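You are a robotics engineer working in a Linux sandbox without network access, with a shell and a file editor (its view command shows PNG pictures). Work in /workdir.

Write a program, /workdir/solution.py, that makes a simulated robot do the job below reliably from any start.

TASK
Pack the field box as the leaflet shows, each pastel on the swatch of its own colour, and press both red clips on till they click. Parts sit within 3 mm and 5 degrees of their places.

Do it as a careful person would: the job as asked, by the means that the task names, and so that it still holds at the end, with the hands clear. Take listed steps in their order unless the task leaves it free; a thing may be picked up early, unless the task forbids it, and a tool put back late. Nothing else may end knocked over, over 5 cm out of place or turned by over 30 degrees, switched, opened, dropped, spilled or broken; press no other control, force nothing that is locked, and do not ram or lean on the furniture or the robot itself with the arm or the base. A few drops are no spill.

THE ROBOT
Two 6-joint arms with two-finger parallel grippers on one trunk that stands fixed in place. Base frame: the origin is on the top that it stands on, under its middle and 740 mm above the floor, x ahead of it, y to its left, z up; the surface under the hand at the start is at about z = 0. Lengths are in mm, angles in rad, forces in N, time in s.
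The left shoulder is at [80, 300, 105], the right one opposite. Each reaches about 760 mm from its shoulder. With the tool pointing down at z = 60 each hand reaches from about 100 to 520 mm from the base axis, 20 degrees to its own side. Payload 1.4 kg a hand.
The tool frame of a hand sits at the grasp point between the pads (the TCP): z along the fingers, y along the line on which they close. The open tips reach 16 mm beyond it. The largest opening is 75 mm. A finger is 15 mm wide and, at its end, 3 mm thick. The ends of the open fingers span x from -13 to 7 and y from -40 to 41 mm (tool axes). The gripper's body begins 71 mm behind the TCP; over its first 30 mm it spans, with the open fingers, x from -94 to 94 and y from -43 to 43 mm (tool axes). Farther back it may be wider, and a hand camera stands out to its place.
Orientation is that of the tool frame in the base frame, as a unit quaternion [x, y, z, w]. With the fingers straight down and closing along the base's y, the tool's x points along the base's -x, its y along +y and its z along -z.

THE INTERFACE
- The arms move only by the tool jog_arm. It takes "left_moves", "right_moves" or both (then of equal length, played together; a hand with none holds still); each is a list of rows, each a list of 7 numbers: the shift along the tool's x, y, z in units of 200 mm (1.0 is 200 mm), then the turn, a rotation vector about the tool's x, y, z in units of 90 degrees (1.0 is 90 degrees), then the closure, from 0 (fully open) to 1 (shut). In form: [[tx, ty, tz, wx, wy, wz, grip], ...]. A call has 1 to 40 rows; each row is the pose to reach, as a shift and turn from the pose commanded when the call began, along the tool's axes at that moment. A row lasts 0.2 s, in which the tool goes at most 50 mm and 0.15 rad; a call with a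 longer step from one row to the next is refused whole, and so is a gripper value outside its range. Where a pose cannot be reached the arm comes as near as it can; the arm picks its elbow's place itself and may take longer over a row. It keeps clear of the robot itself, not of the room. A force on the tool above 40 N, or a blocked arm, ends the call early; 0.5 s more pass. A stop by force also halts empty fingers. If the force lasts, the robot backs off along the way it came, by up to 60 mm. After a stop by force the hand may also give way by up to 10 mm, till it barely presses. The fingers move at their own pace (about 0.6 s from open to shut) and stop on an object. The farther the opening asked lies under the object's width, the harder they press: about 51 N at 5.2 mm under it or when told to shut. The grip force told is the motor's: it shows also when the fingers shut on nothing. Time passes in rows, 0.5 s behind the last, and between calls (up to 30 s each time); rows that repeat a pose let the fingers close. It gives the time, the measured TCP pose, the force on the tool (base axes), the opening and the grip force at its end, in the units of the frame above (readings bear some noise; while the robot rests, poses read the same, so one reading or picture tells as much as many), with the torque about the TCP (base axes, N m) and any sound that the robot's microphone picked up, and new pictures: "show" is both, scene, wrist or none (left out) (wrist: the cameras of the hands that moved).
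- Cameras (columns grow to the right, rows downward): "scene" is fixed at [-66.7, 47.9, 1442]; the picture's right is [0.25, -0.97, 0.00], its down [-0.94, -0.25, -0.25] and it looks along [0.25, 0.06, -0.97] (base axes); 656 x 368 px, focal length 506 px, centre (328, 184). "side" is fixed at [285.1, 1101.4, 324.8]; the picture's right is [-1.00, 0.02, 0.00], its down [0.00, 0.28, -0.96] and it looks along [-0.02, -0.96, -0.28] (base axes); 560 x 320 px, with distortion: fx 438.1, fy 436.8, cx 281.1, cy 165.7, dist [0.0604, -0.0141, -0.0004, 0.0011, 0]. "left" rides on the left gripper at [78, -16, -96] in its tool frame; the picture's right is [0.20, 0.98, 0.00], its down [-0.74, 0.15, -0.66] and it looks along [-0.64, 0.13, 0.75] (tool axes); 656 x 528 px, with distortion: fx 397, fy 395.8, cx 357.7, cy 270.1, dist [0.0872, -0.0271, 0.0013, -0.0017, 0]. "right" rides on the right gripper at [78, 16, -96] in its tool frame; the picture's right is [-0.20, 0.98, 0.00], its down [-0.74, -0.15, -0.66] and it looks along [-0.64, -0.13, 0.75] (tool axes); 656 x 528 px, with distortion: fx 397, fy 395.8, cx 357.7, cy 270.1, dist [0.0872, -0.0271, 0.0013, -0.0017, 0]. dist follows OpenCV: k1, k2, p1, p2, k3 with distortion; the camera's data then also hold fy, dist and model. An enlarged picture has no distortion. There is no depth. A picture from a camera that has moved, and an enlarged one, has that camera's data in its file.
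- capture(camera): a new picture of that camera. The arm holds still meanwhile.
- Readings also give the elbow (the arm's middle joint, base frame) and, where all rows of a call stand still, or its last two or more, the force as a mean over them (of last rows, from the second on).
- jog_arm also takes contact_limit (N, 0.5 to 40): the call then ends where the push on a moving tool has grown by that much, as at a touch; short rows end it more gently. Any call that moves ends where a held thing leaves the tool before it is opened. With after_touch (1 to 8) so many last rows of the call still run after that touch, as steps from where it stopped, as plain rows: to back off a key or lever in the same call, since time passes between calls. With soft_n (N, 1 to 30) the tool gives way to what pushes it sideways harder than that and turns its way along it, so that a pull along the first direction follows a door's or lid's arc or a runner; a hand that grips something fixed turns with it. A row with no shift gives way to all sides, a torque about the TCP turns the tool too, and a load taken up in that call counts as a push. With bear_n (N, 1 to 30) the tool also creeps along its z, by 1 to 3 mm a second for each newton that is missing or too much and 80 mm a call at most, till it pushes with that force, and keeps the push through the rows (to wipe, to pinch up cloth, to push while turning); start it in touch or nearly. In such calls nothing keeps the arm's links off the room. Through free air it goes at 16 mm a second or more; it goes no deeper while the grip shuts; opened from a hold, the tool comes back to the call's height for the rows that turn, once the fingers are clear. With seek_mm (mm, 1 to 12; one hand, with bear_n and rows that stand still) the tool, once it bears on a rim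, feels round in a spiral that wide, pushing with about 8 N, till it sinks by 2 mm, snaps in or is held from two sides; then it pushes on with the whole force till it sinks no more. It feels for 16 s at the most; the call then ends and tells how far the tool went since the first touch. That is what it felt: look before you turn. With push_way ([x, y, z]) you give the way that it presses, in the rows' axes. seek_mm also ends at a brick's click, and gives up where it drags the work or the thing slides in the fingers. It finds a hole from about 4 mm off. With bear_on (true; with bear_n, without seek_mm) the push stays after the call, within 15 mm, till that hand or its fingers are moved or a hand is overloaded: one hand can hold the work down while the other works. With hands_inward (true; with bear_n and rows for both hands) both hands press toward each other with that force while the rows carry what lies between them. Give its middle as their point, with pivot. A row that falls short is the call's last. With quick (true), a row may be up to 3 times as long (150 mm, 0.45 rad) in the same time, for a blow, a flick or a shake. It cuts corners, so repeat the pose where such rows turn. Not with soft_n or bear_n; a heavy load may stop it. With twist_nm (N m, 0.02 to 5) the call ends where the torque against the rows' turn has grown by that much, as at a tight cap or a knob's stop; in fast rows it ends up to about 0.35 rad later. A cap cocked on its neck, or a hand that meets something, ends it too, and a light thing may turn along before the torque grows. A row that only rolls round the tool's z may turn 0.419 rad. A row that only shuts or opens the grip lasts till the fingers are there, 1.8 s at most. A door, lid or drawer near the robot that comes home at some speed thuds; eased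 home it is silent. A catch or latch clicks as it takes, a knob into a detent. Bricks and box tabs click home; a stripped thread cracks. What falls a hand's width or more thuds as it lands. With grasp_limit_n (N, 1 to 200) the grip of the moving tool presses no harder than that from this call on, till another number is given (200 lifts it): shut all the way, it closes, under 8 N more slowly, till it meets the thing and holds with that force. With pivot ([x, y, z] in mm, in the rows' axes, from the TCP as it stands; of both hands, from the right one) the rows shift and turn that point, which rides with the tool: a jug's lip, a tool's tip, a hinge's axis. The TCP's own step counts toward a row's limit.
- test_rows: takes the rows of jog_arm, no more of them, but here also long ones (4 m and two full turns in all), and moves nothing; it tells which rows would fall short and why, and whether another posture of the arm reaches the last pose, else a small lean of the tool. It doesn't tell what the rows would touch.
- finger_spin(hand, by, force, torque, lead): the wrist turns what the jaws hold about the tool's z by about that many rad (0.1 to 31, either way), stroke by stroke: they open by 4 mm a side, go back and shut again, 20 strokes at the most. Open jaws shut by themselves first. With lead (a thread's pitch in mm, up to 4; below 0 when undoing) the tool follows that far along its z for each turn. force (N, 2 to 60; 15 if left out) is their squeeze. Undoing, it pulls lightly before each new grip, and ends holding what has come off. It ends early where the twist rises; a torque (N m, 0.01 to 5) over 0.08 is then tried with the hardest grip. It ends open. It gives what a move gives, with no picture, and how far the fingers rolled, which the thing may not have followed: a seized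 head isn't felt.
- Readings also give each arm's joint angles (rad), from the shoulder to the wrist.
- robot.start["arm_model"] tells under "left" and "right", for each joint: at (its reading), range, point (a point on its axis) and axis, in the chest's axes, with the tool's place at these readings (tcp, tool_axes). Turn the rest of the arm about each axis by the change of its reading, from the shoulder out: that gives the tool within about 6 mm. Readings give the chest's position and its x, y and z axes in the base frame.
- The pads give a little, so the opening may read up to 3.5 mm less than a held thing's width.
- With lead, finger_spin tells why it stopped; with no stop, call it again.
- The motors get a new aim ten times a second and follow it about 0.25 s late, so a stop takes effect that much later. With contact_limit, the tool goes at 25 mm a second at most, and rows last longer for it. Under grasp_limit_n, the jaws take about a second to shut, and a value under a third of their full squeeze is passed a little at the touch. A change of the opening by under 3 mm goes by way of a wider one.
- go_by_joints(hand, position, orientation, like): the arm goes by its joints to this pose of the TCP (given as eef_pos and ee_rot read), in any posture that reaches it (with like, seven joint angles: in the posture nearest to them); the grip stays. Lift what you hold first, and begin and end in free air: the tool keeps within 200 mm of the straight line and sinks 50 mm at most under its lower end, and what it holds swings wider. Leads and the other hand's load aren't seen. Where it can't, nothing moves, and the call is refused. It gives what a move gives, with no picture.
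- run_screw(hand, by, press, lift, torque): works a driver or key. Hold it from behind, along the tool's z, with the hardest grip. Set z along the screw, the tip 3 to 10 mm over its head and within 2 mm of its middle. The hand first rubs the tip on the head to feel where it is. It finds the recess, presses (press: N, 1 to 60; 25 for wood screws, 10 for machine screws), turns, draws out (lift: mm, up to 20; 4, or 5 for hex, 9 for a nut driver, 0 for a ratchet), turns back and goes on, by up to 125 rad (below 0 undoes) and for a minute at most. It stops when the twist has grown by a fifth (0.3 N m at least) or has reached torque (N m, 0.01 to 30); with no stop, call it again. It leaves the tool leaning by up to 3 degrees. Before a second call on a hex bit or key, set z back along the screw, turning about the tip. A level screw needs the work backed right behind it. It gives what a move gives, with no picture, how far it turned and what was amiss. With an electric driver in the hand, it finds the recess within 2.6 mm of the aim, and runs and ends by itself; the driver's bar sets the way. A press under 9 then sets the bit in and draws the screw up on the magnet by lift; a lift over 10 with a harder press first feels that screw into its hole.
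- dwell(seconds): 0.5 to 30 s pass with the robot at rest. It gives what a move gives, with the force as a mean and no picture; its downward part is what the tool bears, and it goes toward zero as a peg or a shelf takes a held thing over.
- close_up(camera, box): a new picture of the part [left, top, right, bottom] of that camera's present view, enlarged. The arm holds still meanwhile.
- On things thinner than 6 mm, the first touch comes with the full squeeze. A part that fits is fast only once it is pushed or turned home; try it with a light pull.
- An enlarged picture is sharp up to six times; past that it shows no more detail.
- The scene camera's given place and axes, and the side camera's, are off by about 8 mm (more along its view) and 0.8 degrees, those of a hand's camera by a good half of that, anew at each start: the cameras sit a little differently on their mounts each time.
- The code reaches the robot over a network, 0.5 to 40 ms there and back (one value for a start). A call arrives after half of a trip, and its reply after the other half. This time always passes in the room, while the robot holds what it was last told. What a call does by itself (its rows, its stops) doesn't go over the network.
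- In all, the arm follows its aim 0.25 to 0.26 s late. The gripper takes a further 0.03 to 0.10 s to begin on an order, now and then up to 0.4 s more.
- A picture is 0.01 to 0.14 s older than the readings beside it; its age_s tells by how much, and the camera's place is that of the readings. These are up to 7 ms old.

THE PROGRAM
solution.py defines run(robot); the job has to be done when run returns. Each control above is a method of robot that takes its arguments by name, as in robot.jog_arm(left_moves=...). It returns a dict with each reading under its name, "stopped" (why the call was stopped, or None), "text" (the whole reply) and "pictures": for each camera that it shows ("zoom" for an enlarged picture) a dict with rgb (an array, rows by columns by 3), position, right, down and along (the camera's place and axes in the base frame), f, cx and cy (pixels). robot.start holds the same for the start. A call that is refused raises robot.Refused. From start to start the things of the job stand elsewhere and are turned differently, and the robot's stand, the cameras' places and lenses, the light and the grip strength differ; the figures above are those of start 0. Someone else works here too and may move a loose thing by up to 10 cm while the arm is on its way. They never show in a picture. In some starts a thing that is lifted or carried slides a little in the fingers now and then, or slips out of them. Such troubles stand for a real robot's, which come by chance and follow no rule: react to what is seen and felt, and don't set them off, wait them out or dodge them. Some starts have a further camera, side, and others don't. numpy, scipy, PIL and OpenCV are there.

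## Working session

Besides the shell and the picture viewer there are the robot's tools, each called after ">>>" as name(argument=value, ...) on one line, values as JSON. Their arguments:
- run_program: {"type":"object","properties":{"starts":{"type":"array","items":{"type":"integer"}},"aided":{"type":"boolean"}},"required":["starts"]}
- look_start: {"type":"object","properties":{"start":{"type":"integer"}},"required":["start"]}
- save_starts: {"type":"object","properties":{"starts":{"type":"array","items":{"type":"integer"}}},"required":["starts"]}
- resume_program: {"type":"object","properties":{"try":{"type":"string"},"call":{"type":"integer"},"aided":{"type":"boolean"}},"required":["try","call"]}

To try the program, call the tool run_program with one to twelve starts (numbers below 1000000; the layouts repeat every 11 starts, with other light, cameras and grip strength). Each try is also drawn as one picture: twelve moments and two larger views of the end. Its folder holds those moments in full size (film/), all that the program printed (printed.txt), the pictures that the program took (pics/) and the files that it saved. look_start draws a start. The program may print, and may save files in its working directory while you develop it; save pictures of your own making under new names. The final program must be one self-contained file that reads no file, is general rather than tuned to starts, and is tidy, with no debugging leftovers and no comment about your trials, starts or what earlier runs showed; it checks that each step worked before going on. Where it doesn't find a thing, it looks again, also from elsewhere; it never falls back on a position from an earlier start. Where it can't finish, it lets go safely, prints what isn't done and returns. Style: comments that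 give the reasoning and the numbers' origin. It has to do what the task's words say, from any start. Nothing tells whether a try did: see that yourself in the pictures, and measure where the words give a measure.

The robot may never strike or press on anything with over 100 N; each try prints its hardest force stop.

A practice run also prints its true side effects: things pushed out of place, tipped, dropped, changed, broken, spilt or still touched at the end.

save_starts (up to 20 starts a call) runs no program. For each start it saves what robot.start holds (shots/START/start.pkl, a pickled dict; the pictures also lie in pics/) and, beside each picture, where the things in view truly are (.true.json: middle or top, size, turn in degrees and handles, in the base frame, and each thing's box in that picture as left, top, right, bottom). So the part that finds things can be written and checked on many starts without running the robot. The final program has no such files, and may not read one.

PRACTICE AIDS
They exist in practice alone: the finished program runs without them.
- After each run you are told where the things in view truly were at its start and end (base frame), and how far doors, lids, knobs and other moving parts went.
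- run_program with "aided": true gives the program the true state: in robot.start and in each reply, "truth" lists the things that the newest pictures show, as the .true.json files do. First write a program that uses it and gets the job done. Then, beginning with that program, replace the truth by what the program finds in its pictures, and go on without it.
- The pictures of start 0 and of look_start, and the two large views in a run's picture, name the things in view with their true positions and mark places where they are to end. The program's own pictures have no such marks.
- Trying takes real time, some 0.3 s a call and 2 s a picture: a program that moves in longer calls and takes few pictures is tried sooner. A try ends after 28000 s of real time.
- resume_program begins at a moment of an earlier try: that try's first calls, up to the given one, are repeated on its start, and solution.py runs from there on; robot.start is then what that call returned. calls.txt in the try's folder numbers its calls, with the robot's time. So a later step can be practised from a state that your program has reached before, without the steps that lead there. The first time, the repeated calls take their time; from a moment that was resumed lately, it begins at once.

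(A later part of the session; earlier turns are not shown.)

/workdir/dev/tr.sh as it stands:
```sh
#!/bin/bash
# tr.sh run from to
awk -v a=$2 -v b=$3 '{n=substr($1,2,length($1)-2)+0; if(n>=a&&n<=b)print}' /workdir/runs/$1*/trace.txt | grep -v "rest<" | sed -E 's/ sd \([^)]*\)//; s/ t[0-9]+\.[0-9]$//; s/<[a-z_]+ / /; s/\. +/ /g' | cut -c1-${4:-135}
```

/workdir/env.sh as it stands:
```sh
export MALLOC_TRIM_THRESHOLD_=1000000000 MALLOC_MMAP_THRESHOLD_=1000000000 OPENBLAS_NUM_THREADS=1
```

```bash
cd /workdir/dev; . ../env.sh; for s in 140 141 142 144 149; do echo == $s; grep -E "SOUND|HEARD|PACK.*clip" ../runs/049_start$s/trace.txt | cut -c1-150; done; ./tr.sh 049_start148 250 330 | cut -c1-150
```

```text
== 140
[415] PACK clip 1
[440] l lower<insert n13 at [286. 254.  69.] err (0.5 -0.3 2.5 | 0.0 -0.0 0.3) F [ 2. -2.  2.] w49.2 t1147 HEARD snap
[441] SOUND pop
[443] l press<insert n8 at [284. 253.  66.] err (-1.2 -1.4 15.7 | -0.4 -0.5 -0.3) F [-0.  3. 13.] w58.0 t1151 HEARD snap
[447] PACK clip 2
[463] l press<insert n8 at [292. 160.  68.] err (0.2 0.2 15.5 | -0.2 -0.3 0.0) F [ 2. -1. 12.] w58.2 t1196 HEARD snap
== 141
[338] PACK clip 1
[349] l lower<insert n13 at [303. 241.  70.] err (0.9 -0.3 2.8 | -0.1 -0.1 0.1) F [ 3. -1.  3.] w49.1 t919 HEARD snap
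[350] SOUND pop
[352] l press<insert n8 at [303. 241.  68.] err (0.8 -0.4 17.0 | -0.8 -0.8 -0.1) F [ 1.  2. 13.] w57.8 t923 HEARD snap
[356] PACK clip 2
[385] l press<insert n8 at [304. 150.  69.] err (0.6 -0.3 15.7 | -0.2 -0.6 0.1) F [ 2. -2. 12.] w57.8 t1001 HEARD snap
== 142
[342] PACK clip 1
[367] l lower<insert n13 at [293. 249.  69.] err (-0.3 -0.0 1.6 | 0.1 0.0 0.2) F [ 2. -1.  0.] w48.8 t958 HEARD snap
[368] SOUND pop
[370] l press<insert n8 at [293. 249.  67.] err (-0.9 -0.0 15.8 | -0.3 -0.3 0.2) F [ 0.  2. 13.] w58.0 t962 HEARD snap
[374] PACK clip 2
[388] l press<insert n8 at [296. 159.  69.] err (-0.7 0.3 16.6 | -0.5 -0.9 0.2) F [-0. -1. 12.] w58.0 t1001 HEARD snap
== 144
[359] PACK clip 1
[370] l lower<insert n13 at [305. 239.  71.] err (0.3 -0.6 3.2 | -0.2 -0.3 -0.0) F [-0. -0.  3.] w48.8 t958 HEARD snap
[371] SOUND pop
[373] l press<insert n8 at [305. 238.  68.] err (0.1 -1.1 15.9 | -0.8 -0.8 -0.2) F [ 0.  3. 14.] w58.0 t962 HEARD snap
[377] PACK clip 2
[408] l press<insert n8 at [303. 150.  69.] err (0.3 -0.2 16.1 | -0.1 -0.6 0.4) F [ 2. -1. 11.] w57.7 t1051 HEARD snap
== 149
[383] PACK clip 1
[409] l lower<insert n13 at [309. 252.  69.] err (0.5 0.1 2.7 | -0.0 -0.3 0.0) F [ 2. -2.  0.] w49.0 t1085 HEARD snap
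[410] SOUND pop
[412] l press<insert n8 at [308. 252.  68.] err (0.3 -0.3 16.8 | -0.4 -0.7 0.0) F [ 1.  3. 15.] w58.2 t1089 HEARD snap
[416] PACK clip 2
[431] l press<insert n8 at [310. 160.  68.] err (0.5 0.4 15.3 | 0.0 -0.5 0.2) F [ 1. -1. 11.] w58.0 t1133 HEARD snap
[251] l grip 15 at [369 11 33.] w16.3 f13
[253] l insert n22 at [349 204 94.] err (-1.5 0.5 0.3 | 0.2 0.2 0.0) F [ 0 -0 0.] w16.3 t697
[253]   fit fit_within sup 0.91 n37 d (1.0 0.0 -0.0 | 0.0 0.3 0.2)
[253]   fit see_box sup 0.84 n621 d (1.0 1.3 -0.3 | -0.1 0.3 -0.4)
[253]   fit see_box sup 0.84 n623 d (0.8 1.2 3.3 | -0.3 0.4 -0.4)
[253]   fit see_box sup 0.84 n623 d (0.8 1.2 -0.6 | -0.3 0.4 -0.4)
[253]   fit see_box sup 0.84 n623 d (0.8 1.2 -4.6 | -0.3 0.4 -0.4)
[254] l lower n11 at [354 204 56.] err (2.0 0.2 0.5 | -0.1 0.1 0.0) F [-0 1 -1.] w16.3 t700
[254]   fit fit_within sup 0.76 n37 d (0.7 -0.0 -0.3 | 0.0 0.4 0.0)
[254]   fit fit_within sup 0.75 n37 d (0.6 -0.1 -0.4 | -0.0 0.5 0.0)
[254]   fit see_box sup 0.83 n457 d (-0.4 0.8 -0.4 | -0.1 0.3 0.1)
[255] l lower n9 at [352 204 55.] err (-0.6 0.1 -0.5 | -0.1 -0.0 0.0) F [-0 -0 -1.] w16.3 t703
[255]   fit fit_within sup 0.83 n36 d (0.7 -0.1 -0.3 | -0.1 0.3 0.1)
[255]   fit fit_within sup 0.83 n36 d (0.7 -0.1 -0.3 | -0.1 0.4 0.1)
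[255]   fit see_box sup 0.83 n460 d (-0.3 -0.5 -0.8 | -0.2 0.3 0.1)
[256] l lower n20 at [352 203 44.] err (-0.4 -0.6 2.1 | -0.5 -0.1 -0.1) F [-3 1 1.] w16.3 t708
[256]   fit fit_within sup 0.75 n34 d (0.5 0.1 -0.2 | 0.3 0.3 0.2)
[256]   fit fit_within sup 0.89 n37 d (0.5 0.3 3.9 | 0.1 4.5 0.6)
[256]   fit see_box sup 0.84 n432 d (0.1 -0.4 -1.1 | -0.3 0.4 -0.1)
[256] MISSED green pastel 0.7 7.0
[257] l lower n9 at [352 205 51.] err (0.3 0.1 1.3 | -0.1 -0.2 0.1) F [ 0 0 -0.] w16.3 t710
[257]   fit fit_within sup 0.94 n37 d (0.7 -0.2 -2.2 | 0.0 -2.4 -0.2)
[257]   fit see_box sup 0.85 n435 d (0.3 0.6 -0.4 | -0.2 0.2 0.1)
[258] l lower n9 at [351 204 52.] err (-1.5 -0.3 -1.2 | 0.2 0.2 -0.3) F [-1 1 -0.] w16.3 t713
[258]   fit fit_within sup 0.88 n36 d (0.7 -0.1 -1.6 | 0.0 -2.0 -0.0)
[258]   fit fit_within sup 0.96 n36 d (0.8 -0.2 -3.7 | 0.2 -4.2 -0.1)
[258]   fit see_box sup 0.81 n453 d (-0.1 -0.7 -0.7 | -0.2 0.3 -0.1)
[259] l lower n20 at [355 203 50.] err (3.8 -1.7 11.3 | -0.8 -1.4 0.0) F [-1 0 4.] w16.4 t718
[259]   fit fit_within sup 0.97 n37 d (0.7 -0.0 -1.0 | 0.1 -0.7 0.3)
[259]   fit see_box sup 0.84 n426 d (-1.0 1.1 -1.1 | -0.2 0.3 0.3)
[259] MISSED green pastel 4.5 11.1
[260] l lower n9 at [354 207 52.] err (1.3 0.4 0.8 | -0.2 -0.1 0.1) F [ 0 0 -0.] w16.3 t720
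[260]   fit fit_within sup 0.85 n36 d (0.4 0.1 -1.8 | 0.6 -1.0 0.2)
[260]   fit fit_within sup 0.80 n36 d (0.3 0.0 -2.7 | 0.6 -1.5 0.1)
[260]   fit see_box sup 0.84 n441 d (0.8 0.1 -0.5 | -0.1 0.3 -0.2)
[261] l lower n9 at [353 206 52.] err (0.4 0.8 -0.6 | 0.0 -0.1 0.0) F [0 1 0.] w16.3 t723
[261]   fit fit_within sup 0.83 n37 d (0.2 -0.1 -2.4 | 0.2 -0.9 -0.1)
[261]   fit fit_within sup 0.83 n37 d (-0.1 -0.2 -3.2 | 0.2 -1.0 -0.2)
[261]   fit see_box sup 0.84 n446 d (-0.2 -0.2 -0.7 | -0.2 0.3 0.1)
[262] l lower n20 at [352 203 44.] err (-0.9 -1.8 4.4 | 0.1 -0.2 0.0) F [-2 -0 2.] w16.4 t727
[262]   fit fit_within sup 1.00 n36 d (-0.4 -0.0 1.2 | -0.2 2.5 0.1)
[262]   fit see_box sup 0.83 n427 d (-0.0 -0.0 -0.8 | -0.2 0.3 0.1)
[262] MISSED green pastel 1.6 8.4
[264] l set_down n22 at [325 9 88.] err (-0.5 -1.1 -0.2 | 0.0 -0.1 0.1) F [ 1 -1 -1.] w16.3 t736
[264]   fit fit_within sup 0.86 n37 d (0.2 -0.1 -2.3 | -0.3 -1.0 0.1)
[264]   fit fit_within sup 0.86 n37 d (-0.1 -0.2 -3.4 | -0.1 -1.3 0.0)
[265] l set_down n8 at [324 9 32.] err (-1.0 -1.3 6.4 | -0.4 0.0 0.0) F [ 1 -0 4.] w16.3 t739
[267] l grip None at [324 9 31.] w25.3 f0
[268] l rise n4 at [325 10 85.] err (-0.5 0.2 -0.7 | 0.1 0.3 0.1) F [-1 0 -1.] w25.3 t741
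[269] CHOOSE green pastel left at [325 10 8.] side 180 slant 0 cost 0.0 open 31 room 24.1
[270] l approach n9 at [324 11 85.] err (-0.4 0.5 -0.4 | 0.2 0.1 0.0) F [ 0 1 -0.] w31.2 t744
[270]   fit fit_within sup 0.96 n75 d (-1.2 0.3 0.9 | -0.9 0.6 -0.1)
[271] l close_in n10 at [325 8 51.] err (0.2 -0.7 2.4 | -0.2 0.0 0.0) F [0 0 0.] w31.2 t746
[271]   fit fit_within sup 0.86 n75 d (0.5 0.6 0.9 | 0.4 -0.2 -0.2)
[272] l close_in n11 at [324 8 35.] err (-0.1 -0.6 1.0 | 0.0 -0.0 -0.1) F [ 3 -1 0.] w31.2 t749
[274] l grip 15 at [325 8 35.] w16.3 f13
[276] l insert n21 at [352 204 95.] err (-0.4 -0.2 -0.6 | -0.1 -0.2 0.1) F [-0 1 -0.] w16.3 t759
[276]   fit fit_within sup 0.95 n37 d (-0.3 0.1 0.3 | 0.1 0.1 0.4)
[276]   fit see_box sup 0.85 n624 d (-0.0 -0.1 -0.4 | -0.0 0.2 -0.1)
[277] l lower n11 at [351 205 55.] err (-1.1 0.6 -1.8 | 0.3 0.4 -0.1) F [-1 0 -0.] w16.3 t762
[277]   fit fit_within sup 0.86 n38 d (-0.6 0.1 0.1 | 0.0 0.3 0.4)
[277]   fit fit_within sup 0.86 n37 d (-0.8 0.0 -0.1 | 0.0 0.5 0.4)
[277]   fit see_box sup 0.82 n462 d (0.2 -0.5 -0.7 | -0.2 0.3 -0.0)
[278] l lower n20 at [352 202 45.] err (-0.1 -2.2 2.2 | -0.4 -0.1 -0.3) F [-0 -0 1.] w16.3 t766
[278]   fit fit_within sup 0.74 n36 d (-0.9 0.0 -0.0 | -0.1 0.3 0.4)
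[278]   fit fit_within sup 0.91 n37 d (-2.3 0.1 3.6 | -0.3 6.5 0.3)
[278]   fit see_box sup 0.81 n444 d (0.9 0.4 -0.6 | -0.2 0.2 -0.1)
[278] MISSED green pastel 0.8 7.0
[279] l lower n10 at [352 203 53.] err (0.4 -0.3 -0.1 | 0.2 -0.0 0.1) F [-0 -0 0.] w16.3 t769
[279]   fit fit_within sup 0.65 n37 d (0.7 0.0 -0.3 | -0.1 -0.6 -0.1)
[279]   fit fit_within sup 0.74 n38 d (2.1 -0.2 -2.9 | -0.1 -5.7 -0.1)
[279]   fit see_box sup 0.87 n448 d (-0.3 0.1 -0.2 | -0.1 0.2 0.0)
[280] l lower n9 at [353 204 54.] err (0.7 -0.3 0.2 | -0.2 -0.2 -0.1) F [ 1 0 -1.] w16.3 t772
[280]   fit fit_within sup 0.76 n37 d (1.2 0.0 -1.0 | 0.0 -1.9 -0.1)
[280]   fit fit_within sup 0.75 n38 d (1.8 -0.2 -3.4 | -0.0 -5.5 -0.0)
[280]   fit see_box sup 0.86 n445 d (-0.0 0.2 -0.1 | -0.2 0.1 0.0)
[281] l lower n20 at [353 205 46.] err (0.8 0.4 4.9 | 0.2 -0.5 -0.1) F [-1 -0 2.] w16.3 t776
[281]   fit fit_within sup 0.90 n37 d (1.0 0.4 1.9 | 0.3 0.4 0.6)
[281]   fit fit_within sup 0.72 n38 d (1.5 0.0 -2.9 | 0.4 -4.6 0.1)
[281]   fit see_box sup 0.86 n424 d (-1.2 -0.0 -0.7 | -0.2 0.2 0.2)
[281] MISSED green pastel 1.6 8.3
[282] l lower n9 at [351 206 51.] err (-1.0 -0.1 0.7 | -0.1 -0.0 -0.0) F [ 0 0 -1.] w16.3 t779
[282]   fit fit_within sup 0.93 n38 d (1.4 -0.0 -1.1 | 0.0 -1.9 0.1)
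[282]   fit see_box sup 0.84 n447 d (1.3 -0.4 -0.2 | -0.2 0.2 -0.2)
[283] l lower n9 at [353 205 54.] err (1.0 1.1 -0.6 | 0.0 -0.2 0.1) F [-1 -0 -1.] w16.3 t782
[283]   fit fit_within sup 0.67 n38 d (1.4 -0.1 -1.9 | -0.1 -2.5 -0.1)
[283]   fit fit_within sup 0.75 n38 d (1.5 -0.2 -3.3 | -0.1 -4.3 -0.1)
[283]   fit see_box sup 0.86 n449 d (-0.2 0.5 -0.2 | -0.1 0.2 0.0)
[284] l lower n20 at [351 203 46.] err (-1.2 -1.2 4.0 | -0.5 -0.1 -0.2) F [-1 1 2.] w16.3 t786
[284]   fit fit_within sup 0.92 n37 d (0.7 0.0 1.1 | -0.2 0.6 0.2)
[284]   fit see_box sup 0.85 n435 d (0.1 -0.6 -0.8 | -0.3 0.3 -0.1)
[284] MISSED green pastel 0.8 7.5
[286] l set_down n22 at [325 11 90.] err (-0.7 0.7 -0.4 | 0.1 0.1 -0.1) F [-1 1 -1.] w16.3 t795
[286]   fit fit_within sup 0.79 n38 d (1.4 -0.1 -1.7 | -0.3 -2.4 0.2)
[286]   fit fit_within sup 0.84 n38 d (1.5 -0.2 -3.5 | -0.1 -4.4 0.2)
[287] l set_down n8 at [325 10 35.] err (0.1 -0.8 7.3 | -0.4 0.1 -0.0) F [1 0 4.] w16.3 t797
[289] l grip None at [325 10 32.] w25.5 f0
[290] l rise n4 at [325 10 85.] err (-0.4 0.1 -1.1 | 0.1 0.5 -0.1) F [-0 0 -2.] w25.5 t800
[290] SETBACK no grip on the green pastel serves to pack it
[297] COSTS cove 2.1/10.2 cove 2.6/10.2 cove 3.1/10.2
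[297] COSTS clip 3.0/15.4 clip 3.9/15.4
[297] COSTS gree 1.5/14.0 brow 1.8/10.8 whit 2.2/9.7 grey 2.4/10.5 blac 4.6/10.4
[297] survey box [301.6 204.7   7.8] -89.5 missing []
[297] PACK green pastel
[298] CHOOSE green pastel left at [328 11 8.] side 0 slant 0 cost 0.0 open 31 room 22.8
[300] l approach n44 at [327 10 88.] err (-0.4 -0.8 1.9 | -0.3 -0.1 -0.2) F [-0 -1 1.] w31.1 t824
[300]   fit fit_within sup 0.97 n75 d (-1.7 -2.3 1.0 | 1.2 -0.4 0.5)
[301] l close_in n10 at [325 8 48.] err (-0.3 -0.6 -0.6 | 0.4 0.3 -0.0) F [ 0 1 -1.] w31.1 t826
[301]   fit fit_within sup 0.86 n74 d (-0.1 1.4 0.2 | -0.1 0.5 0.1)
[302] l close_in n11 at [326 10 32.] err (0.4 0.3 -1.3 | -0.0 -0.2 0.0) F [ 0 -0 -0.] w31.1 t829
[304] l grip 15 at [327 10 34.] w16.1 f14
[306] l insert n21 at [351 206 95.] err (-0.8 0.3 -0.0 | 0.1 0.1 0.1) F [-0 1 0.] w16.1 t838
[306]   fit fit_within sup 0.95 n37 d (-0.5 -0.1 0.3 | -0.2 -0.1 0.3)
[306]   fit see_box sup 0.85 n621 d (0.1 0.5 0.3 | -0.0 0.3 -0.1)
[306]   fit see_box sup 0.85 n621 d (-0.1 0.5 4.1 | -0.1 0.4 -0.1)
[306]   fit see_box sup 0.85 n621 d (-0.1 0.5 0.1 | -0.1 0.4 -0.1)
[306]   fit see_box sup 0.54 n620 d (2.3 4.4 0.0 | -1.0 -1.1 0.9)
[307] l lower n11 at [352 205 55.] err (-0.0 -0.4 -0.5 | -0.0 0.2 -0.0) F [ 0 -1 -0.] w16.1 t842
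[307]   fit fit_within sup 0.88 n38 d (-0.3 -0.0 0.1 | -0.0 -0.1 0.2)
[307]   fit fit_within sup 0.88 n38 d (-0.3 -0.0 0.1 | 0.0 -0.1 0.2)
[307]   fit see_box sup 0.83 n454 d (0.1 0.2 -0.5 | -0.1 0.3 -0.0)
[308] l lower n20 at [352 204 44.] err (-0.3 -0.8 2.3 | -0.5 -0.2 -0.1) F [-1 -1 0.] w16.1 t847
[308]   fit fit_within sup 0.67 n38 d (0.3 0.0 -0.1 | -0.0 -0.4 0.2)
[308]   fit fit_within sup 0.80 n37 d (0.5 -0.2 4.2 | 0.2 -5.2 0.4)
[308]   fit see_box sup 0.83 n434 d (-0.0 -0.0 -0.5 | -0.2 0.3 -0.0)
[308] MISSED green pastel 0.4 7.2
[309] l lower n9 at [353 206 52.] err (0.9 0.1 1.5 | -0.1 -0.1 0.2) F [-0 1 1.] w16.1 t849
[309]   fit fit_within sup 0.78 n38 d (-1.1 0.1 -2.1 | -0.0 2.7 -0.2)
[309]   fit fit_within sup 0.79 n38 d (-1.3 0.1 -2.1 | -0.0 3.7 -0.2)
[309]   fit see_box sup 0.83 n434 d (0.4 0.2 -0.2 | -0.1 0.1 0.1)
[310] l lower n20 at [353 206 45.] err (0.5 0.4 4.9 | -0.2 -0.6 -0.3) F [-1 0 3.] w16.1 t854
[310]   fit fit_within sup 0.85 n40 d (-1.0 -0.3 0.8 | -0.3 0.9 0.4)
[310]   fit fit_within sup 0.89 n37 d (-1.5 -0.1 -2.9 | -0.6 5.4 0.2)
[310]   fit see_box sup 0.84 n418 d (-0.3 -0.2 -0.6 | -0.2 0.2 0.1)
[310] MISSED green pastel 1.4 7.6
[311] l lower n9 at [352 207 50.] err (0.4 0.8 0.1 | -0.2 -0.1 -0.0) F [-1 0 -0.] w16.1 t856
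[311]   fit fit_within sup 0.94 n38 d (-1.0 0.1 -1.8 | -0.0 2.7 0.1)
[311]   fit see_box sup 0.84 n438 d (-0.3 0.5 0.0 | -0.1 0.2 0.0)
[312] l lower n9 at [351 206 53.] err (-1.5 -0.7 -0.1 | 0.0 0.1 -0.3) F [-0 0 -0.] w16.1 t859
[312]   fit fit_within sup 0.85 n38 d (-1.0 0.1 -1.6 | -0.0 2.2 -0.1)
[312]   fit fit_within sup 0.90 n38 d (-1.1 0.2 -3.8 | -0.2 4.8 -0.1)
[312]   fit see_box sup 0.82 n454 d (0.3 -1.0 -0.2 | -0.2 0.2 -0.1)
[313] l lower n9 at [351 206 52.] err (-0.5 -0.3 -0.4 | 0.1 -0.0 0.1) F [-0 -0 -0.] w16.1 t862
[313]   fit fit_within sup 0.85 n38 d (-1.0 0.0 -1.4 | -0.1 2.3 0.0)
[313]   fit fit_within sup 0.94 n38 d (-1.1 0.1 -3.7 | -0.3 4.8 -0.1)
[313]   fit see_box sup 0.83 n450 d (0.1 0.6 -0.1 | -0.2 0.2 -0.0)
[314] l lower n20 at [353 205 45.] err (1.1 -1.0 5.7 | -0.5 -0.7 -0.1) F [-2 1 3.] w16.1 t866
[314]   fit fit_within sup 0.87 n39 d (-0.7 -0.3 1.7 | -0.2 -0.4 0.5)
[314]   fit fit_within sup 0.83 n37 d (-1.1 -0.1 -3.1 | -0.6 4.5 0.1)
[314]   fit see_box sup 0.84 n416 d (-0.1 0.3 -0.5 | -0.2 0.3 0.0)
[314] MISSED green pastel 1.8 8.9
[316] l set_down n30 at [253 402 88.] err (0.9 1.2 -0.1 | -0.2 -0.4 -0.0) F [-1 0 0.] w16.1 t875
[316]   fit fit_within sup 0.80 n38 d (-1.0 0.1 -1.4 | 0.4 2.1 0.2)
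[316]   fit fit_within sup 0.82 n38 d (-1.0 0.2 -3.7 | 0.1 4.5 0.2)
[317] l set_down n8 at [252 401 33.] err (0.3 0.8 7.3 | 0.3 0.3 0.0) F [1 0 7.] w16.1 t877
[319] l grip None at [251 400 27.] w25.3 f0
[320] l rise n4 at [251 400 84.] err (-1.0 -0.2 -1.4 | -0.0 0.6 -0.1) F [-1 0 0.] w25.3 t880
[321] CHOOSE green pastel left at [250 400 8.] side 0 slant 0 cost 0.0 open 31 room 24.5
[322] l approach n9 at [248 400 85.] err (-0.7 0.2 -0.0 | 0.2 0.1 0.4) F [ 1 -0 0.] w31.3 t882
[322]   fit fit_within sup 0.97 n75 d (0.8 0.4 0.4 | 0.1 -0.3 -0.3)
[323] l close_in n10 at [250 400 49.] err (0.3 0.1 0.5 | 0.0 0.1 -0.2) F [ 0 1 -0.] w31.3 t885
[323]   fit fit_within sup 0.94 n75 d (0.4 1.0 0.3 | 0.5 -0.1 0.1)
[324] l close_in n11 at [250 400 32.] err (0.3 -0.7 -0.7 | -0.3 0.2 -0.1) F [-1 -0 0.] w31.3 t888
[326] l grip 15 at [251 401 32.] w16.3 f14
[328] l insert n31 at [352 204 94.] err (-0.2 -0.0 0.1 | 0.1 -0.2 0.1) F [ 0 0 -1.] w16.3 t898
[328]   fit fit_within sup 0.96 n37 d (-0.4 0.0 0.1 | -0.1 0.1 0.2)
[328]   fit see_box sup 0.85 n621 d (0.1 -0.6 -0.2 | -0.0 0.2 -0.0)
[328]   fit see_box sup 0.86 n621 d (-0.0 -0.6 3.6 | -0.1 0.3 -0.0)
[328]   fit see_box sup 0.86 n621 d (-0.0 -0.6 -0.4 | -0.1 0.3 -0.0)
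[328]   fit see_box sup 0.74 n631 d (0.8 0.7 -2.8 | -0.2 -0.3 0.3)
[329] l lower n11 at [352 204 55.] err (-0.1 -0.4 0.2 | -0.1 -0.1 0.1) F [-1 0 -0.] w16.3 t901
[329]   fit fit_within sup 0.91 n38 d (-0.1 0.1 -0.1 | 0.0 -0.1 0.0)
[329]   fit see_box sup 0.82 n463 d (0.1 0.6 0.0 | -0.0 0.1 -0.0)
[330] l lower n20 at [353 204 45.] err (0.1 -0.1 2.8 | -0.4 -0.1 -0.5) F [-1 2 1.] w16.3 t906
[330]   fit fit_within sup 0.77 n37 d (-0.2 -0.2 0.3 | -0.4 0.2 0.2)
[330]   fit fit_within sup 0.88 n37 d (-1.0 -0.3 1.1 | -0.4 0.9 0.4)
[330]   fit see_box sup 0.83 n427 d (0.1 -0.6 -0.1 | -0.1 0.2 -0.1)
[330] LOWER green pastel 1.5 3.5
```

```bash
cd /workdir/dev; . ../env.sh; cat rr.py | head -40; python3 rr.py 049_start148:255,256,278,308 ; ls ../runs/049_start148/pics | head -3
```

```text
"""overlays across runs with logged results: rr.py run:n,n run:n ... [scale] ; crop to the top 430 rows"""
from rf import *
g=load('abcde'); sc=1.; ims=[]; args=sys.argv[1:]
if ':' not in args[-1]: sc=float(args.pop())
for a in args:
    r,ns=a.split(':'); d,L=loadrun(r)
    for n in map(int,ns.split(',')):
        img=None
        for l in L:
            if l[0]=='fit' and l[1]==n:
                v,f=refit(g,d,l[3]); img=show(g,v,[f],sc,img)
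        if img is None: img=cv2.resize(cv2.imread([f for k,f in FILES[d].items() if k.startswith(f'{n:03d}_')][0]),None,fx=sc,fy=sc)
        img=img[:int(400*sc),int(80*sc):int(570*sc)].copy(); cv2.putText(img,r[-2:]+':'+str(n),(5,20),0,.7,(255,255,255),2); ims.append(img)
cv2.imwrite('/workdir/v/r.png',tile(ims,max(1,int(2000/ims[0].shape[1]))))
000_left.json
000_left.png
000_right.json
```

View /workdir/v/r.png

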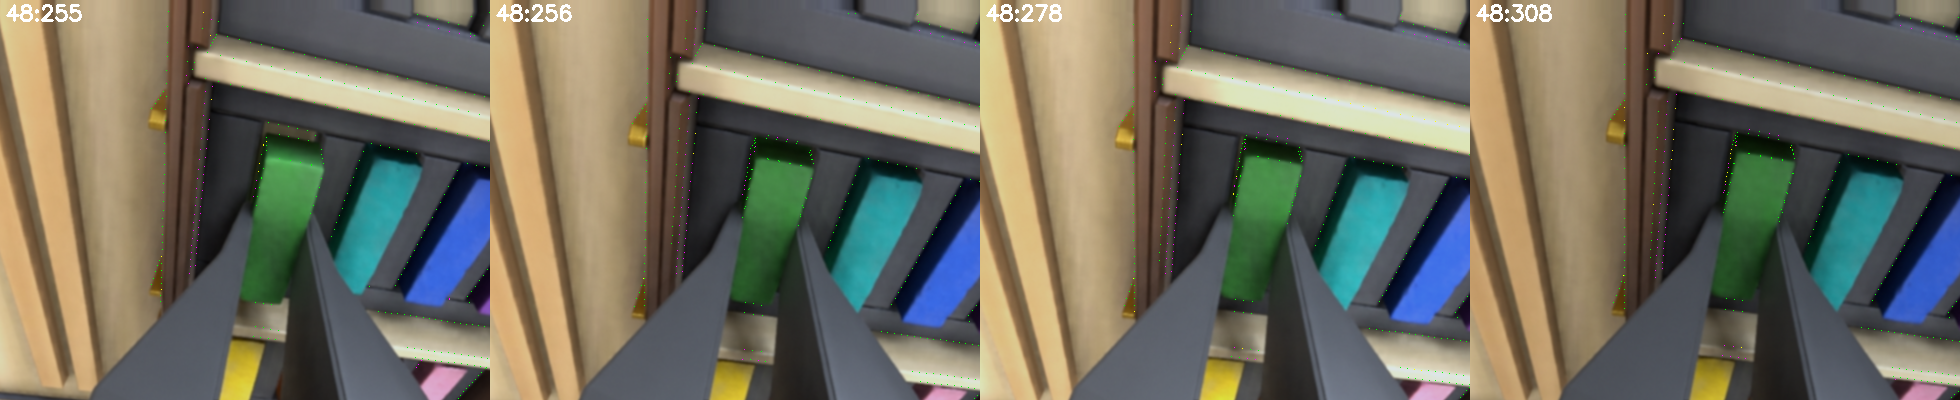

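```bash
cd /workdir/dev; . ../env.sh; cat > m1.py <<'E'
import glob,re,sys
for f in sorted(glob.glob('/workdir/runs/04[0-9]_*/trace.txt')):
    L=open(f).read().split('\n'); prev=None
    for i,l in enumerate(L):
        if ('MISSED' in l or 'LOWER' in l) and 'pastel' in l:
            n=l.split(']')[0]; name=l.split()[2]
            if 'MISSED' in l and prev!=name:
                same=[x for x in L[max(0,i-12):i] if x.startswith(n+']')]
                dr=[x for x in same if ' err ' in x]; fw=[x.split('sup')[1].split(' t')[0] for x in same if 'fit_within' in x]
                nxt=[x.split('sup')[1].split(' t')[0] for x in L[i+1:i+5] if 'fit_within' in x]
                print(f.split('/')[3].replace('start',''),n,name,l.split()[-2:],'errz',dr[0].split('err (')[1].split()[2] if dr else '',' ;'.join(fw),'=>',nxt[:1])
            prev=name if 'MISSED' in l else None
E
python3 m1.py | sed 's/ n[0-9]* d//g' | cut -c1-200
```

```text
049_142 [229 black ['1.1', '7.7'] errz 3.6  0.63 (-0.3 0.1 1.1 | 0.2 1.7 0.4) ; 0.80 (-0.4 0.2 3.5 | 0.2 6.8 0.4) => [' 0.90 (0.3 0.0 -2.3 | -0.0 -1.6 0.2)']
049_148 [140 orange ['0.2', '5.2'] errz 5.0  0.91 (0.5 -0.4 2.4 | -0.3 -0.6 0.8) => [' 0.86 (1.4 -0.2 1.6 | -0.0 -1.5 0.3)']
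049_148 [159 yellow ['2.2', '8.8'] errz 8.5  0.82 (0.4 -0.1 0.6 | 0.4 -0.8 0.1) ; 0.82 (0.5 -0.1 0.6 | 0.4 -1.0 0.1) => [' 0.85 (0.4 -0.1 0.6 | 0.4 -0.8 0.1)']
049_148 [256 green ['0.7', '7.0'] errz 2.1  0.75 (0.5 0.1 -0.2 | 0.3 0.3 0.2) ; 0.89 (0.5 0.3 3.9 | 0.1 4.5 0.6) => [' 0.94 (0.7 -0.2 -2.2 | 0.0 -2.4 -0.2)']
049_150 [246 grey ['2.8', '5.7'] errz 6.1  0.78 (-2.2 0.3 3.8 | 0.4 -0.0 -0.1) ; 0.81 (-2.7 0.1 5.1 | 0.5 1.1 -0.1) => [' 0.82 (-1.9 0.3 3.6 | 0.2 -0.4 -0.1)']
049_189 [268 green ['2.7', '7.5'] errz 7.6  0.84 (-0.2 -0.1 0.7 | -0.1 0.4 0.2) ; 0.90 (-0.9 -0.2 1.5 | -0.0 1.0 0.3) => [' 0.76 (0.1 -0.1 0.3 | -0.1 0.2 0.1)']
049_189 [337 white ['4.0', '9.0'] errz 8.7  0.97 (-0.5 -0.0 1.1 | 0.0 -2.6 0.2) => [' 0.98 (-0.7 -0.1 1.3 | -0.0 -2.7 0.2)']
```

```bash
cd /workdir/dev; . ../env.sh; ./tr.sh 049_start148 51 96 | grep -v see_box | cut -c1-130; python3 rr.py 049_start148:53,54,56,61,65,69,75,83; grep -n "entry" ../src/b_kit.py
```

```text
[51] l inspect n22 at [301 251 101.] err (-0.2 -0.4 -0.4 | -0.1 0.0 -0.0) F [0 0 1.] w74.7 t148
[51]   fit inspect sup 1.00 n116 d (-0.5 0.0 1.0 | 0.1 0.2 -0.1)
[51]   fit inspect sup 1.00 n116 d (-0.5 0.3 1.0 | 0.6 0.6 0.1)
[51] SEATED divider 1 1.1
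[51] PACK divider 2
[52] CHOOSE divider 2 left at [444 117 8.] side 0 slant 0 cost 0.0 open 20 room 4.5
[53] l approach n19 at [443 143 88.] err (0.6 -0.2 1.4 | -0.1 -0.2 0.2) F [-0 -0 0.] w21.0 t152
[53]   fit fit_within sup 0.91 n81 d (0.3 0.5 0.4 | -0.2 -0.0 0.3)
[53]   fit fit_within sup 0.65 n65 d (0.0 0.3 1.1 | 0.1 0.1 0.6)
[53]   fit fit_within sup 0.76 n68 d (0.0 0.4 0.6 | 0.0 0.0 0.4)
[53]   fit fit_within sup 0.84 n70 d (0.0 0.5 0.5 | 0.0 0.0 0.3)
[53]   fit fit_within sup 0.89 n86 d (-11.0 0.6 0.0 | -0.0 -0.9 0.2)
[53]   fit fit_within sup 0.72 n81 d (-5.1 0.7 0.1 | -0.0 -0.4 0.2)
[53]   fit fit_within sup 0.68 n74 d (-5.5 0.9 -0.1 | 0.2 -0.5 0.2)
[54] l close_in n10 at [440 142 60.] err (-0.9 -0.4 -0.5 | 0.1 0.3 -0.5) F [ 1 0 -1.] w21.0 t155
[54]   fit fit_within sup 0.41 n114 d (-0.6 -1.3 1.9 | 0.3 0.5 0.4)
[54]   fit fit_within sup 0.47 n86 d (0.0 -2.3 1.3 | 0.3 -0.7 0.7)
[54]   fit fit_within sup 0.52 n92 d (0.0 -2.2 1.6 | 0.4 -0.6 0.7)
[54]   fit fit_within sup 0.64 n95 d (5.4 -2.1 3.8 | 0.4 -1.4 0.6)
[54]   fit fit_within sup 0.47 n113 d (-11.6 -1.1 0.5 | -0.2 -0.3 0.1)
[54]   fit fit_within sup 0.45 n105 d (1.4 -0.9 1.2 | -0.2 -0.2 1.9)
[54]   fit fit_within sup 0.42 n106 d (1.5 -0.5 1.2 | -0.5 0.1 2.3)
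[55] l close_in n9 at [438 151 64.] err (-0.0 0.9 -0.1 | 0.0 0.1 0.2) F [-0 0 0.] w21.0 t158
[55]   fit fit_within sup 0.48 n121 d (-0.1 1.5 1.1 | 2.1 1.4 0.7)
[55]   fit fit_within sup 0.64 n54 d (-0.0 -6.0 -0.1 | 0.4 0.0 -0.3)
[55]   fit fit_within sup 0.49 n92 d (-0.0 -0.2 1.4 | 0.2 -0.6 0.4)
[55]   fit fit_within sup 0.57 n94 d (4.4 -0.2 3.1 | 0.2 -1.4 0.4)
[55]   fit fit_within sup 0.41 n118 d (-5.4 1.2 1.4 | 1.4 -0.4 0.6)
[55]   fit fit_within sup 0.48 n98 d (-0.4 0.6 1.0 | 0.3 -0.1 1.0)
[55]   fit fit_within sup 0.56 n51 d (-2.5 -6.1 -0.4 | 0.6 -0.3 -0.2)
[55]   fit fit_within sup 0.50 n137 d (-1.1 0.4 2.7 | 0.6 2.3 0.7)
[56] l close_in n9 at [437 159 64.] err (-0.9 -0.3 -1.4 | -0.0 0.1 0.0) F [-1 1 -1.] w21.0 t160
[56]   fit fit_within sup 0.46 n113 d (-1.4 -0.2 0.3 | 0.2 0.0 0.1)
[56]   fit fit_within sup 0.47 n89 d (-0.0 -0.3 0.5 | 0.1 -0.1 0.4)
[56]   fit fit_within sup 0.48 n94 d (-0.0 -0.3 0.4 | 0.0 -0.0 0.3)
[56]   fit fit_within sup 0.53 n97 d (5.1 -0.7 2.6 | 0.1 -1.2 -0.1)
[56]   fit fit_within sup 0.46 n106 d (-4.3 0.3 1.2 | 1.3 0.1 -0.1)
[56]   fit fit_within sup 0.52 n103 d (-8.5 0.7 -0.7 | -0.2 -0.7 -1.3)
[56]   fit fit_within sup 0.44 n91 d (0.6 -0.4 0.6 | -0.0 0.4 0.3)
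[56]   fit fit_within sup 0.47 n136 d (-3.6 0.2 1.9 | 1.2 0.2 -0.1)
[57] l close_in n12 at [440 165 47.] err (1.6 -0.6 1.2 | -0.1 -0.3 0.1) F [-1 1 -0.] w21.0 t164
[59] l grip 30 at [440 165 46.] w5.1 f31
[61] l insert n27 at [279 160 101.] err (0.1 0.0 -0.7 | 0.1 -0.0 -0.1) F [ 0 -0 -0.] w5.1 t173
[61]   fit fit_within sup 0.52 n68 d (-3.1 -0.5 -1.0 | 0.1 -0.8 -0.1)
[61]   fit fit_within sup 0.57 n60 d (-3.8 -0.4 -2.7 | 0.0 0.5 0.0)
[61]   fit fit_within sup 0.52 n55 d (0.0 -0.4 -0.3 | 0.0 0.4 -0.1)
[61]   fit fit_within sup 0.38 n53 d (-0.0 -0.0 -0.2 | 1.0 -0.2 0.3)
[61]   fit fit_within sup 0.53 n68 d (-1.1 -0.4 -1.1 | 0.5 -1.6 0.6)
[61]   fit fit_within sup 0.51 n69 d (-0.7 -0.2 -0.2 | -0.1 -1.1 0.4)
[62] l lower n10 at [280 160 89.] err (-0.4 0.9 3.1 | 0.0 -0.2 -0.1) F [-0 -0 1.] w5.1 t176
[62]   fit fit_within sup 0.60 n69 d (-4.1 -0.3 -0.6 | 0.2 -5.0 0.3)
[62]   fit fit_within sup 0.61 n66 d (-3.5 -0.2 -0.3 | 0.2 -6.9 0.1)
[62]   fit fit_within sup 0.63 n68 d (-7.7 -0.4 -0.1 | 0.2 -0.3 0.1)
[62]   fit fit_within sup 0.60 n70 d (-7.2 -0.1 0.6 | -0.2 0.1 0.1)
[62]   fit fit_within sup 0.41 n70 d (-0.5 -0.4 -0.9 | 0.8 -0.6 0.7)
[62]   fit fit_within sup 0.40 n71 d (-0.6 -0.3 -0.5 | 0.3 -0.4 0.2)
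[63] l lower n9 at [283 159 87.] err (-1.7 0.1 0.3 | -0.1 0.0 -0.1) F [-0 0 1.] w5.1 t179
[63]   fit fit_within sup 0.55 n60 d (-5.3 -0.4 -1.5 | 0.2 -3.5 0.2)
[63]   fit fit_within sup 0.45 n54 d (0.4 -0.2 -2.2 | 0.4 -1.3 0.6)
[63]   fit fit_within sup 0.47 n53 d (0.1 -0.3 -0.5 | 0.2 -0.1 0.3)
[63]   fit fit_within sup 0.31 n61 d (-2.2 -0.1 0.3 | -0.1 -0.2 0.2)
[63]   fit fit_within sup 0.40 n68 d (-0.7 -0.4 -1.3 | 0.8 -1.1 0.9)
[63]   fit fit_within sup 0.42 n69 d (0.4 -0.1 -0.2 | 0.4 -0.5 0.9)
[65] l lower n28 at [280 159 62.] err (-3.9 -0.2 11.8 | -0.7 0.7 -0.1) F [-1 0 10.] w5.1 t186
[65] MISSED divider 2 4.5 11.1
[66] l lower n11 at [286 158 84.] err (2.2 -0.9 -2.9 | 0.1 0.1 0.0) F [0 1 1.] w5.1 t189
[66]   fit fit_within sup 0.62 n55 d (0.0 -0.2 -0.5 | 0.6 -0.7 1.8)
[66]   fit fit_within sup 0.57 n63 d (10.6 0.2 1.6 | 1.3 4.4 2.5)
[66]   fit fit_within sup 0.41 n70 d (-0.8 -0.2 -0.5 | 0.4 -0.6 1.3)
[66]   fit fit_within sup 0.53 n62 d (0.0 0.1 0.1 | -0.1 -0.4 1.2)
[66]   fit fit_within sup 0.44 n75 d (1.2 -0.0 0.5 | 1.2 0.3 2.7)
[66]   fit fit_within sup 0.53 n70 d (1.1 -0.7 -0.3 | -0.3 -0.2 1.8)
[67] l lower n9 at [276 160 84.] err (-1.1 -0.2 -1.4 | -0.1 0.3 -0.0) F [-1 -0 0.] w5.1 t191
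[67]   fit fit_within sup 0.41 n69 d (-2.7 -0.3 -1.2 | 0.7 -2.8 1.2)
[67]   fit fit_within sup 0.38 n69 d (-3.1 -0.2 -3.7 | 0.6 -1.9 1.0)
[67]   fit fit_within sup 0.67 n73 d (-5.1 -0.6 -1.2 | 0.4 0.9 0.5)
[67]   fit fit_within sup 0.67 n74 d (-4.0 -0.3 -0.7 | 0.1 0.5 0.3)
[67]   fit fit_within sup 0.36 n72 d (-0.1 -0.5 -1.3 | 0.6 -0.8 1.2)
[67]   fit fit_within sup 0.47 n72 d (-2.5 -0.2 -1.5 | 0.3 -3.4 0.9)
[69] l lower n28 at [280 159 70.] err (3.0 -0.5 22.0 | -1.2 -1.6 -0.1) F [ 1 1 16.] w5.1 t198
[69] MISSED divider 2 4.0 23.4
[70] l lower n11 at [277 160 85.] err (0.3 0.2 0.3 | 0.2 -0.0 -0.1) F [ 0 0 -1.] w5.1 t201
[70]   fit fit_within sup 0.65 n74 d (-1.5 -0.1 -0.3 | 0.5 -6.3 0.5)
[70]   fit fit_within sup 0.68 n75 d (-1.4 -0.0 -0.4 | 0.5 -6.9 0.4)
[70]   fit fit_within sup 0.57 n68 d (-5.5 -0.2 -0.3 | 0.6 -0.3 0.3)
[70]   fit fit_within sup 0.61 n74 d (-5.2 0.0 0.5 | 0.3 0.6 0.3)
[70]   fit fit_within sup 0.46 n74 d (1.5 -0.2 -0.6 | 1.4 -0.5 1.0)
[70]   fit fit_within sup 0.57 n67 d (-3.6 0.2 -0.5 | 0.6 -3.7 1.1)
[71] l lower n9 at [282 159 86.] err (-0.4 0.3 -0.7 | -0.0 0.2 0.2) F [-0 -0 -1.] w5.1 t204
[71]   fit fit_within sup 0.43 n72 d (-3.2 -0.1 -0.4 | 0.1 -4.7 1.0)
[71]   fit fit_within sup 0.65 n71 d (-3.7 -0.2 1.7 | -0.4 -7.3 1.5)
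[71]   fit fit_within sup 0.67 n74 d (-8.2 -0.5 0.4 | -0.5 0.9 1.5)
[71]   fit fit_within sup 0.46 n57 d (-5.7 -0.2 0.7 | -0.6 -2.4 1.2)
[71]   fit fit_within sup 0.54 n72 d (-0.2 -0.2 -0.0 | 0.1 -0.5 2.2)
[71]   fit fit_within sup 0.42 n65 d (-4.3 0.2 -1.1 | 0.3 -4.0 0.8)
[72] l lower n9 at [282 160 87.] err (0.8 0.1 0.3 | 0.1 -0.1 -0.2) F [-0 -0 0.] w5.1 t206
[72]   fit fit_within sup 0.65 n69 d (-4.1 -0.1 -0.7 | 0.6 -5.5 0.5)
[72]   fit fit_within sup 0.64 n69 d (-3.4 -0.1 -0.7 | 0.5 -7.1 0.4)
[72]   fit fit_within sup 0.57 n56 d (-5.9 -0.3 -0.3 | 0.5 -2.5 0.1)
[72]   fit fit_within sup 0.57 n58 d (-5.8 0.0 0.6 | 0.1 -2.2 0.1)
[72]   fit fit_within sup 0.42 n70 d (-0.4 -0.3 -1.0 | 1.1 -0.9 0.7)
[72]   fit fit_within sup 0.39 n72 d (-0.1 -0.2 -0.5 | 0.8 -0.5 0.3)
[73] l lower n9 at [283 159 88.] err (0.1 -0.1 0.5 | -0.2 -0.2 0.3) F [-1 0 -0.] w5.1 t209
[73]   fit fit_within sup 0.35 n71 d (-2.1 -0.2 -0.8 | 0.9 -0.9 0.7)
[73]   fit fit_within sup 0.40 n68 d (-4.4 -0.3 2.8 | -0.2 -3.5 2.1)
[73]   fit fit_within sup 0.40 n55 d (0.1 -0.2 -0.3 | 0.5 -0.2 0.4)
[73]   fit fit_within sup 0.44 n53 d (0.0 -0.1 -0.0 | 0.0 0.0 0.1)
[73]   fit fit_within sup 0.39 n68 d (-0.1 -0.3 -1.3 | 0.8 -1.0 0.8)
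[73]   fit fit_within sup 0.42 n69 d (0.1 0.0 -0.5 | 0.5 -0.7 0.8)
[75] l lower n28 at [279 159 70.] err (-4.9 0.1 20.3 | -0.5 -0.4 -0.5) F [-1 1 13.] w5.1 t216
[75] MISSED divider 2 4.9 19.5
[77] l set_down n23 at [175 207 104.] err (-0.2 0.3 -0.4 | 0.1 0.3 -0.2) F [-0 0 -0.] w5.1 t224
[77]   fit fit_within sup 0.33 n74 d (0.0 -0.2 -1.0 | 0.9 -0.9 0.9)
[77]   fit fit_within sup 0.31 n74 d (0.1 -0.1 -3.3 | 0.6 -3.5 0.6)
[77]   fit fit_within sup 0.33 n71 d (0.0 -0.1 -0.8 | 0.7 -0.7 0.6)
[77]   fit fit_within sup 0.33 n71 d (0.0 0.0 -0.3 | 0.2 -0.4 0.3)
[77]   fit fit_within sup 0.28 n76 d (0.0 -0.2 -1.1 | 1.1 -1.1 1.4)
[77]   fit fit_within sup 0.30 n76 d (0.0 0.0 -0.5 | 0.6 -0.8 1.1)
[78] l set_down n9 at [177 202 38.] err (1.7 -5.0 8.1 | -1.1 -0.6 0.0) F [-1 -2 8.] w5.1 t226
[80] l grip None at [177 203 33.] w14.1 f0
[81] l rise n4 at [176 206 85.] err (0.3 -1.0 -0.8 | -0.1 0.0 0.1) F [-0 -1 -0.] w14.1 t230
[82] CHOOSE divider 2 left at [175 190 0.] side 0 slant 0 cost 0.0 open 20 room 9.0
[83] l approach n9 at [175 215 86.] err (-0.3 -0.1 0.2 | 0.1 -0.1 0.2) F [ 0 -1 0.] w20.2 t232
[83]   fit fit_within sup 0.65 n152 d (0.0 1.9 1.0 | -0.3 -0.1 -0.3)
[83]   fit fit_within sup 0.67 n136 d (0.5 2.0 1.0 | -0.3 -0.5 -0.4)
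[83]   fit fit_within sup 0.69 n134 d (-0.0 2.0 1.0 | -0.3 -0.3 -0.3)
[83]   fit fit_within sup 0.70 n138 d (0.0 1.9 1.1 | -0.3 -0.3 -0.3)
[83]   fit fit_within sup 0.69 n151 d (0.0 1.8 1.1 | -0.3 -0.0 -0.3)
[83]   fit fit_within sup 0.98 n132 d (9.1 1.6 1.5 | -0.3 0.8 -0.2)
[83]   fit fit_within sup 0.99 n133 d (-2.6 1.7 1.0 | -0.3 0.6 -0.2)
[84] CHOOSE divider 2 left at [177 157 1.] side 0 slant 0 cost 0.0 open 20 room 15.7
[85] l approach n13 at [178 181 86.] err (1.1 -0.7 0.7 | -0.4 -0.2 -0.1) F [-0 -0 -0.] w20.2 t235
[85]   fit fit_within sup 1.00 n127 d (0.6 0.0 1.6 | 0.1 -0.3 0.1)
[86] l close_in n10 at [177 181 56.] err (-0.2 0.6 0.2 | 0.2 0.1 -0.0) F [-0 0 -0.] w20.2 t238
[86]   fit fit_within sup 0.96 n139 d (-0.0 -0.5 0.2 | 0.0 0.3 -0.2)
[87] l close_in n12 at [176 181 33.] err (-0.7 0.1 -0.6 | 0.1 0.1 0.1) F [-1 0 0.] w20.2 t241
[89] l grip 30 at [176 180 33.] w5.0 f31
[91] l insert n23 at [276 159 101.] err (-0.2 0.5 0.2 | 0.1 0.0 -0.1) F [ 1 -0 0.] w5.0 t251
[91]   fit fit_within sup 0.82 n72 d (0.8 -0.3 -0.0 | -0.3 -0.7 0.4)
[91]   fit fit_within sup 0.82 n71 d (0.8 -0.2 -0.1 | -0.3 -0.8 0.4)
[91]   fit fit_within sup 0.64 n71 d (-3.3 -0.4 -0.0 | -0.4 1.4 -0.1)
[91]   fit fit_within sup 0.65 n70 d (-2.5 -0.2 0.6 | -1.1 1.7 -0.2)
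[91]   fit fit_within sup 0.73 n74 d (-0.0 -0.2 -0.4 | 0.2 -2.1 0.7)
[91]   fit fit_within sup 0.71 n75 d (0.2 -0.0 0.3 | -0.2 -1.5 0.6)
[92] l lower n10 at [276 158 83.] err (0.3 0.0 -0.2 | 0.0 0.0 0.1) F [-1 0 -1.] w5.0 t254
[92]   fit fit_within sup 0.84 n71 d (0.8 -0.3 -0.0 | -0.4 -0.7 0.4)
[92]   fit fit_within sup 0.82 n71 d (0.8 -0.2 0.2 | -0.4 -0.8 0.4)
[92]   fit fit_within sup 0.71 n71 d (-3.2 -0.4 -0.0 | -0.5 2.2 -0.1)
[92]   fit fit_within sup 0.73 n70 d (-2.5 -0.2 0.7 | -1.2 2.5 -0.2)
[92]   fit fit_within sup 0.69 n74 d (-0.2 -0.1 -0.2 | 0.1 -1.9 0.9)
[92]   fit fit_within sup 0.68 n75 d (-0.0 0.1 0.6 | -0.4 -1.4 0.7)
[93] l lower n9 at [276 159 83.] err (-0.1 -0.1 0.0 | 0.1 -0.1 0.2) F [ 1 0 -0.] w5.0 t257
[93]   fit fit_within sup 0.83 n71 d (0.8 -0.3 -0.0 | -0.4 -0.7 0.3)
[93]   fit fit_within sup 0.82 n71 d (0.8 -0.2 0.1 | -0.4 -0.8 0.4)
[93]   fit fit_within sup 0.73 n71 d (-3.2 -0.4 0.0 | -0.5 1.5 -0.1)
[93]   fit fit_within sup 0.73 n70 d (-2.5 -0.1 0.8 | -1.2 1.9 -0.2)
[93]   fit fit_within sup 0.58 n70 d (4.1 -0.1 0.9 | -0.5 -5.5 0.6)
[93]   fit fit_within sup 0.57 n70 d (4.4 0.1 1.7 | -1.0 -4.8 0.5)
[95] l lower n28 at [277 159 49.] err (0.5 -0.2 2.7 | -0.4 -0.4 -0.3) F [ 1 -0 1.] w5.3 t264
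[95] LOWER divider 2 1.2 2.0
77:    entry   how far above its seat it first meets the box
80:    def __init__(self, kind, name, blocks, seat, mark, hold, tip, along, entry, force):
83:        self.entry, self.force = entry, force
```

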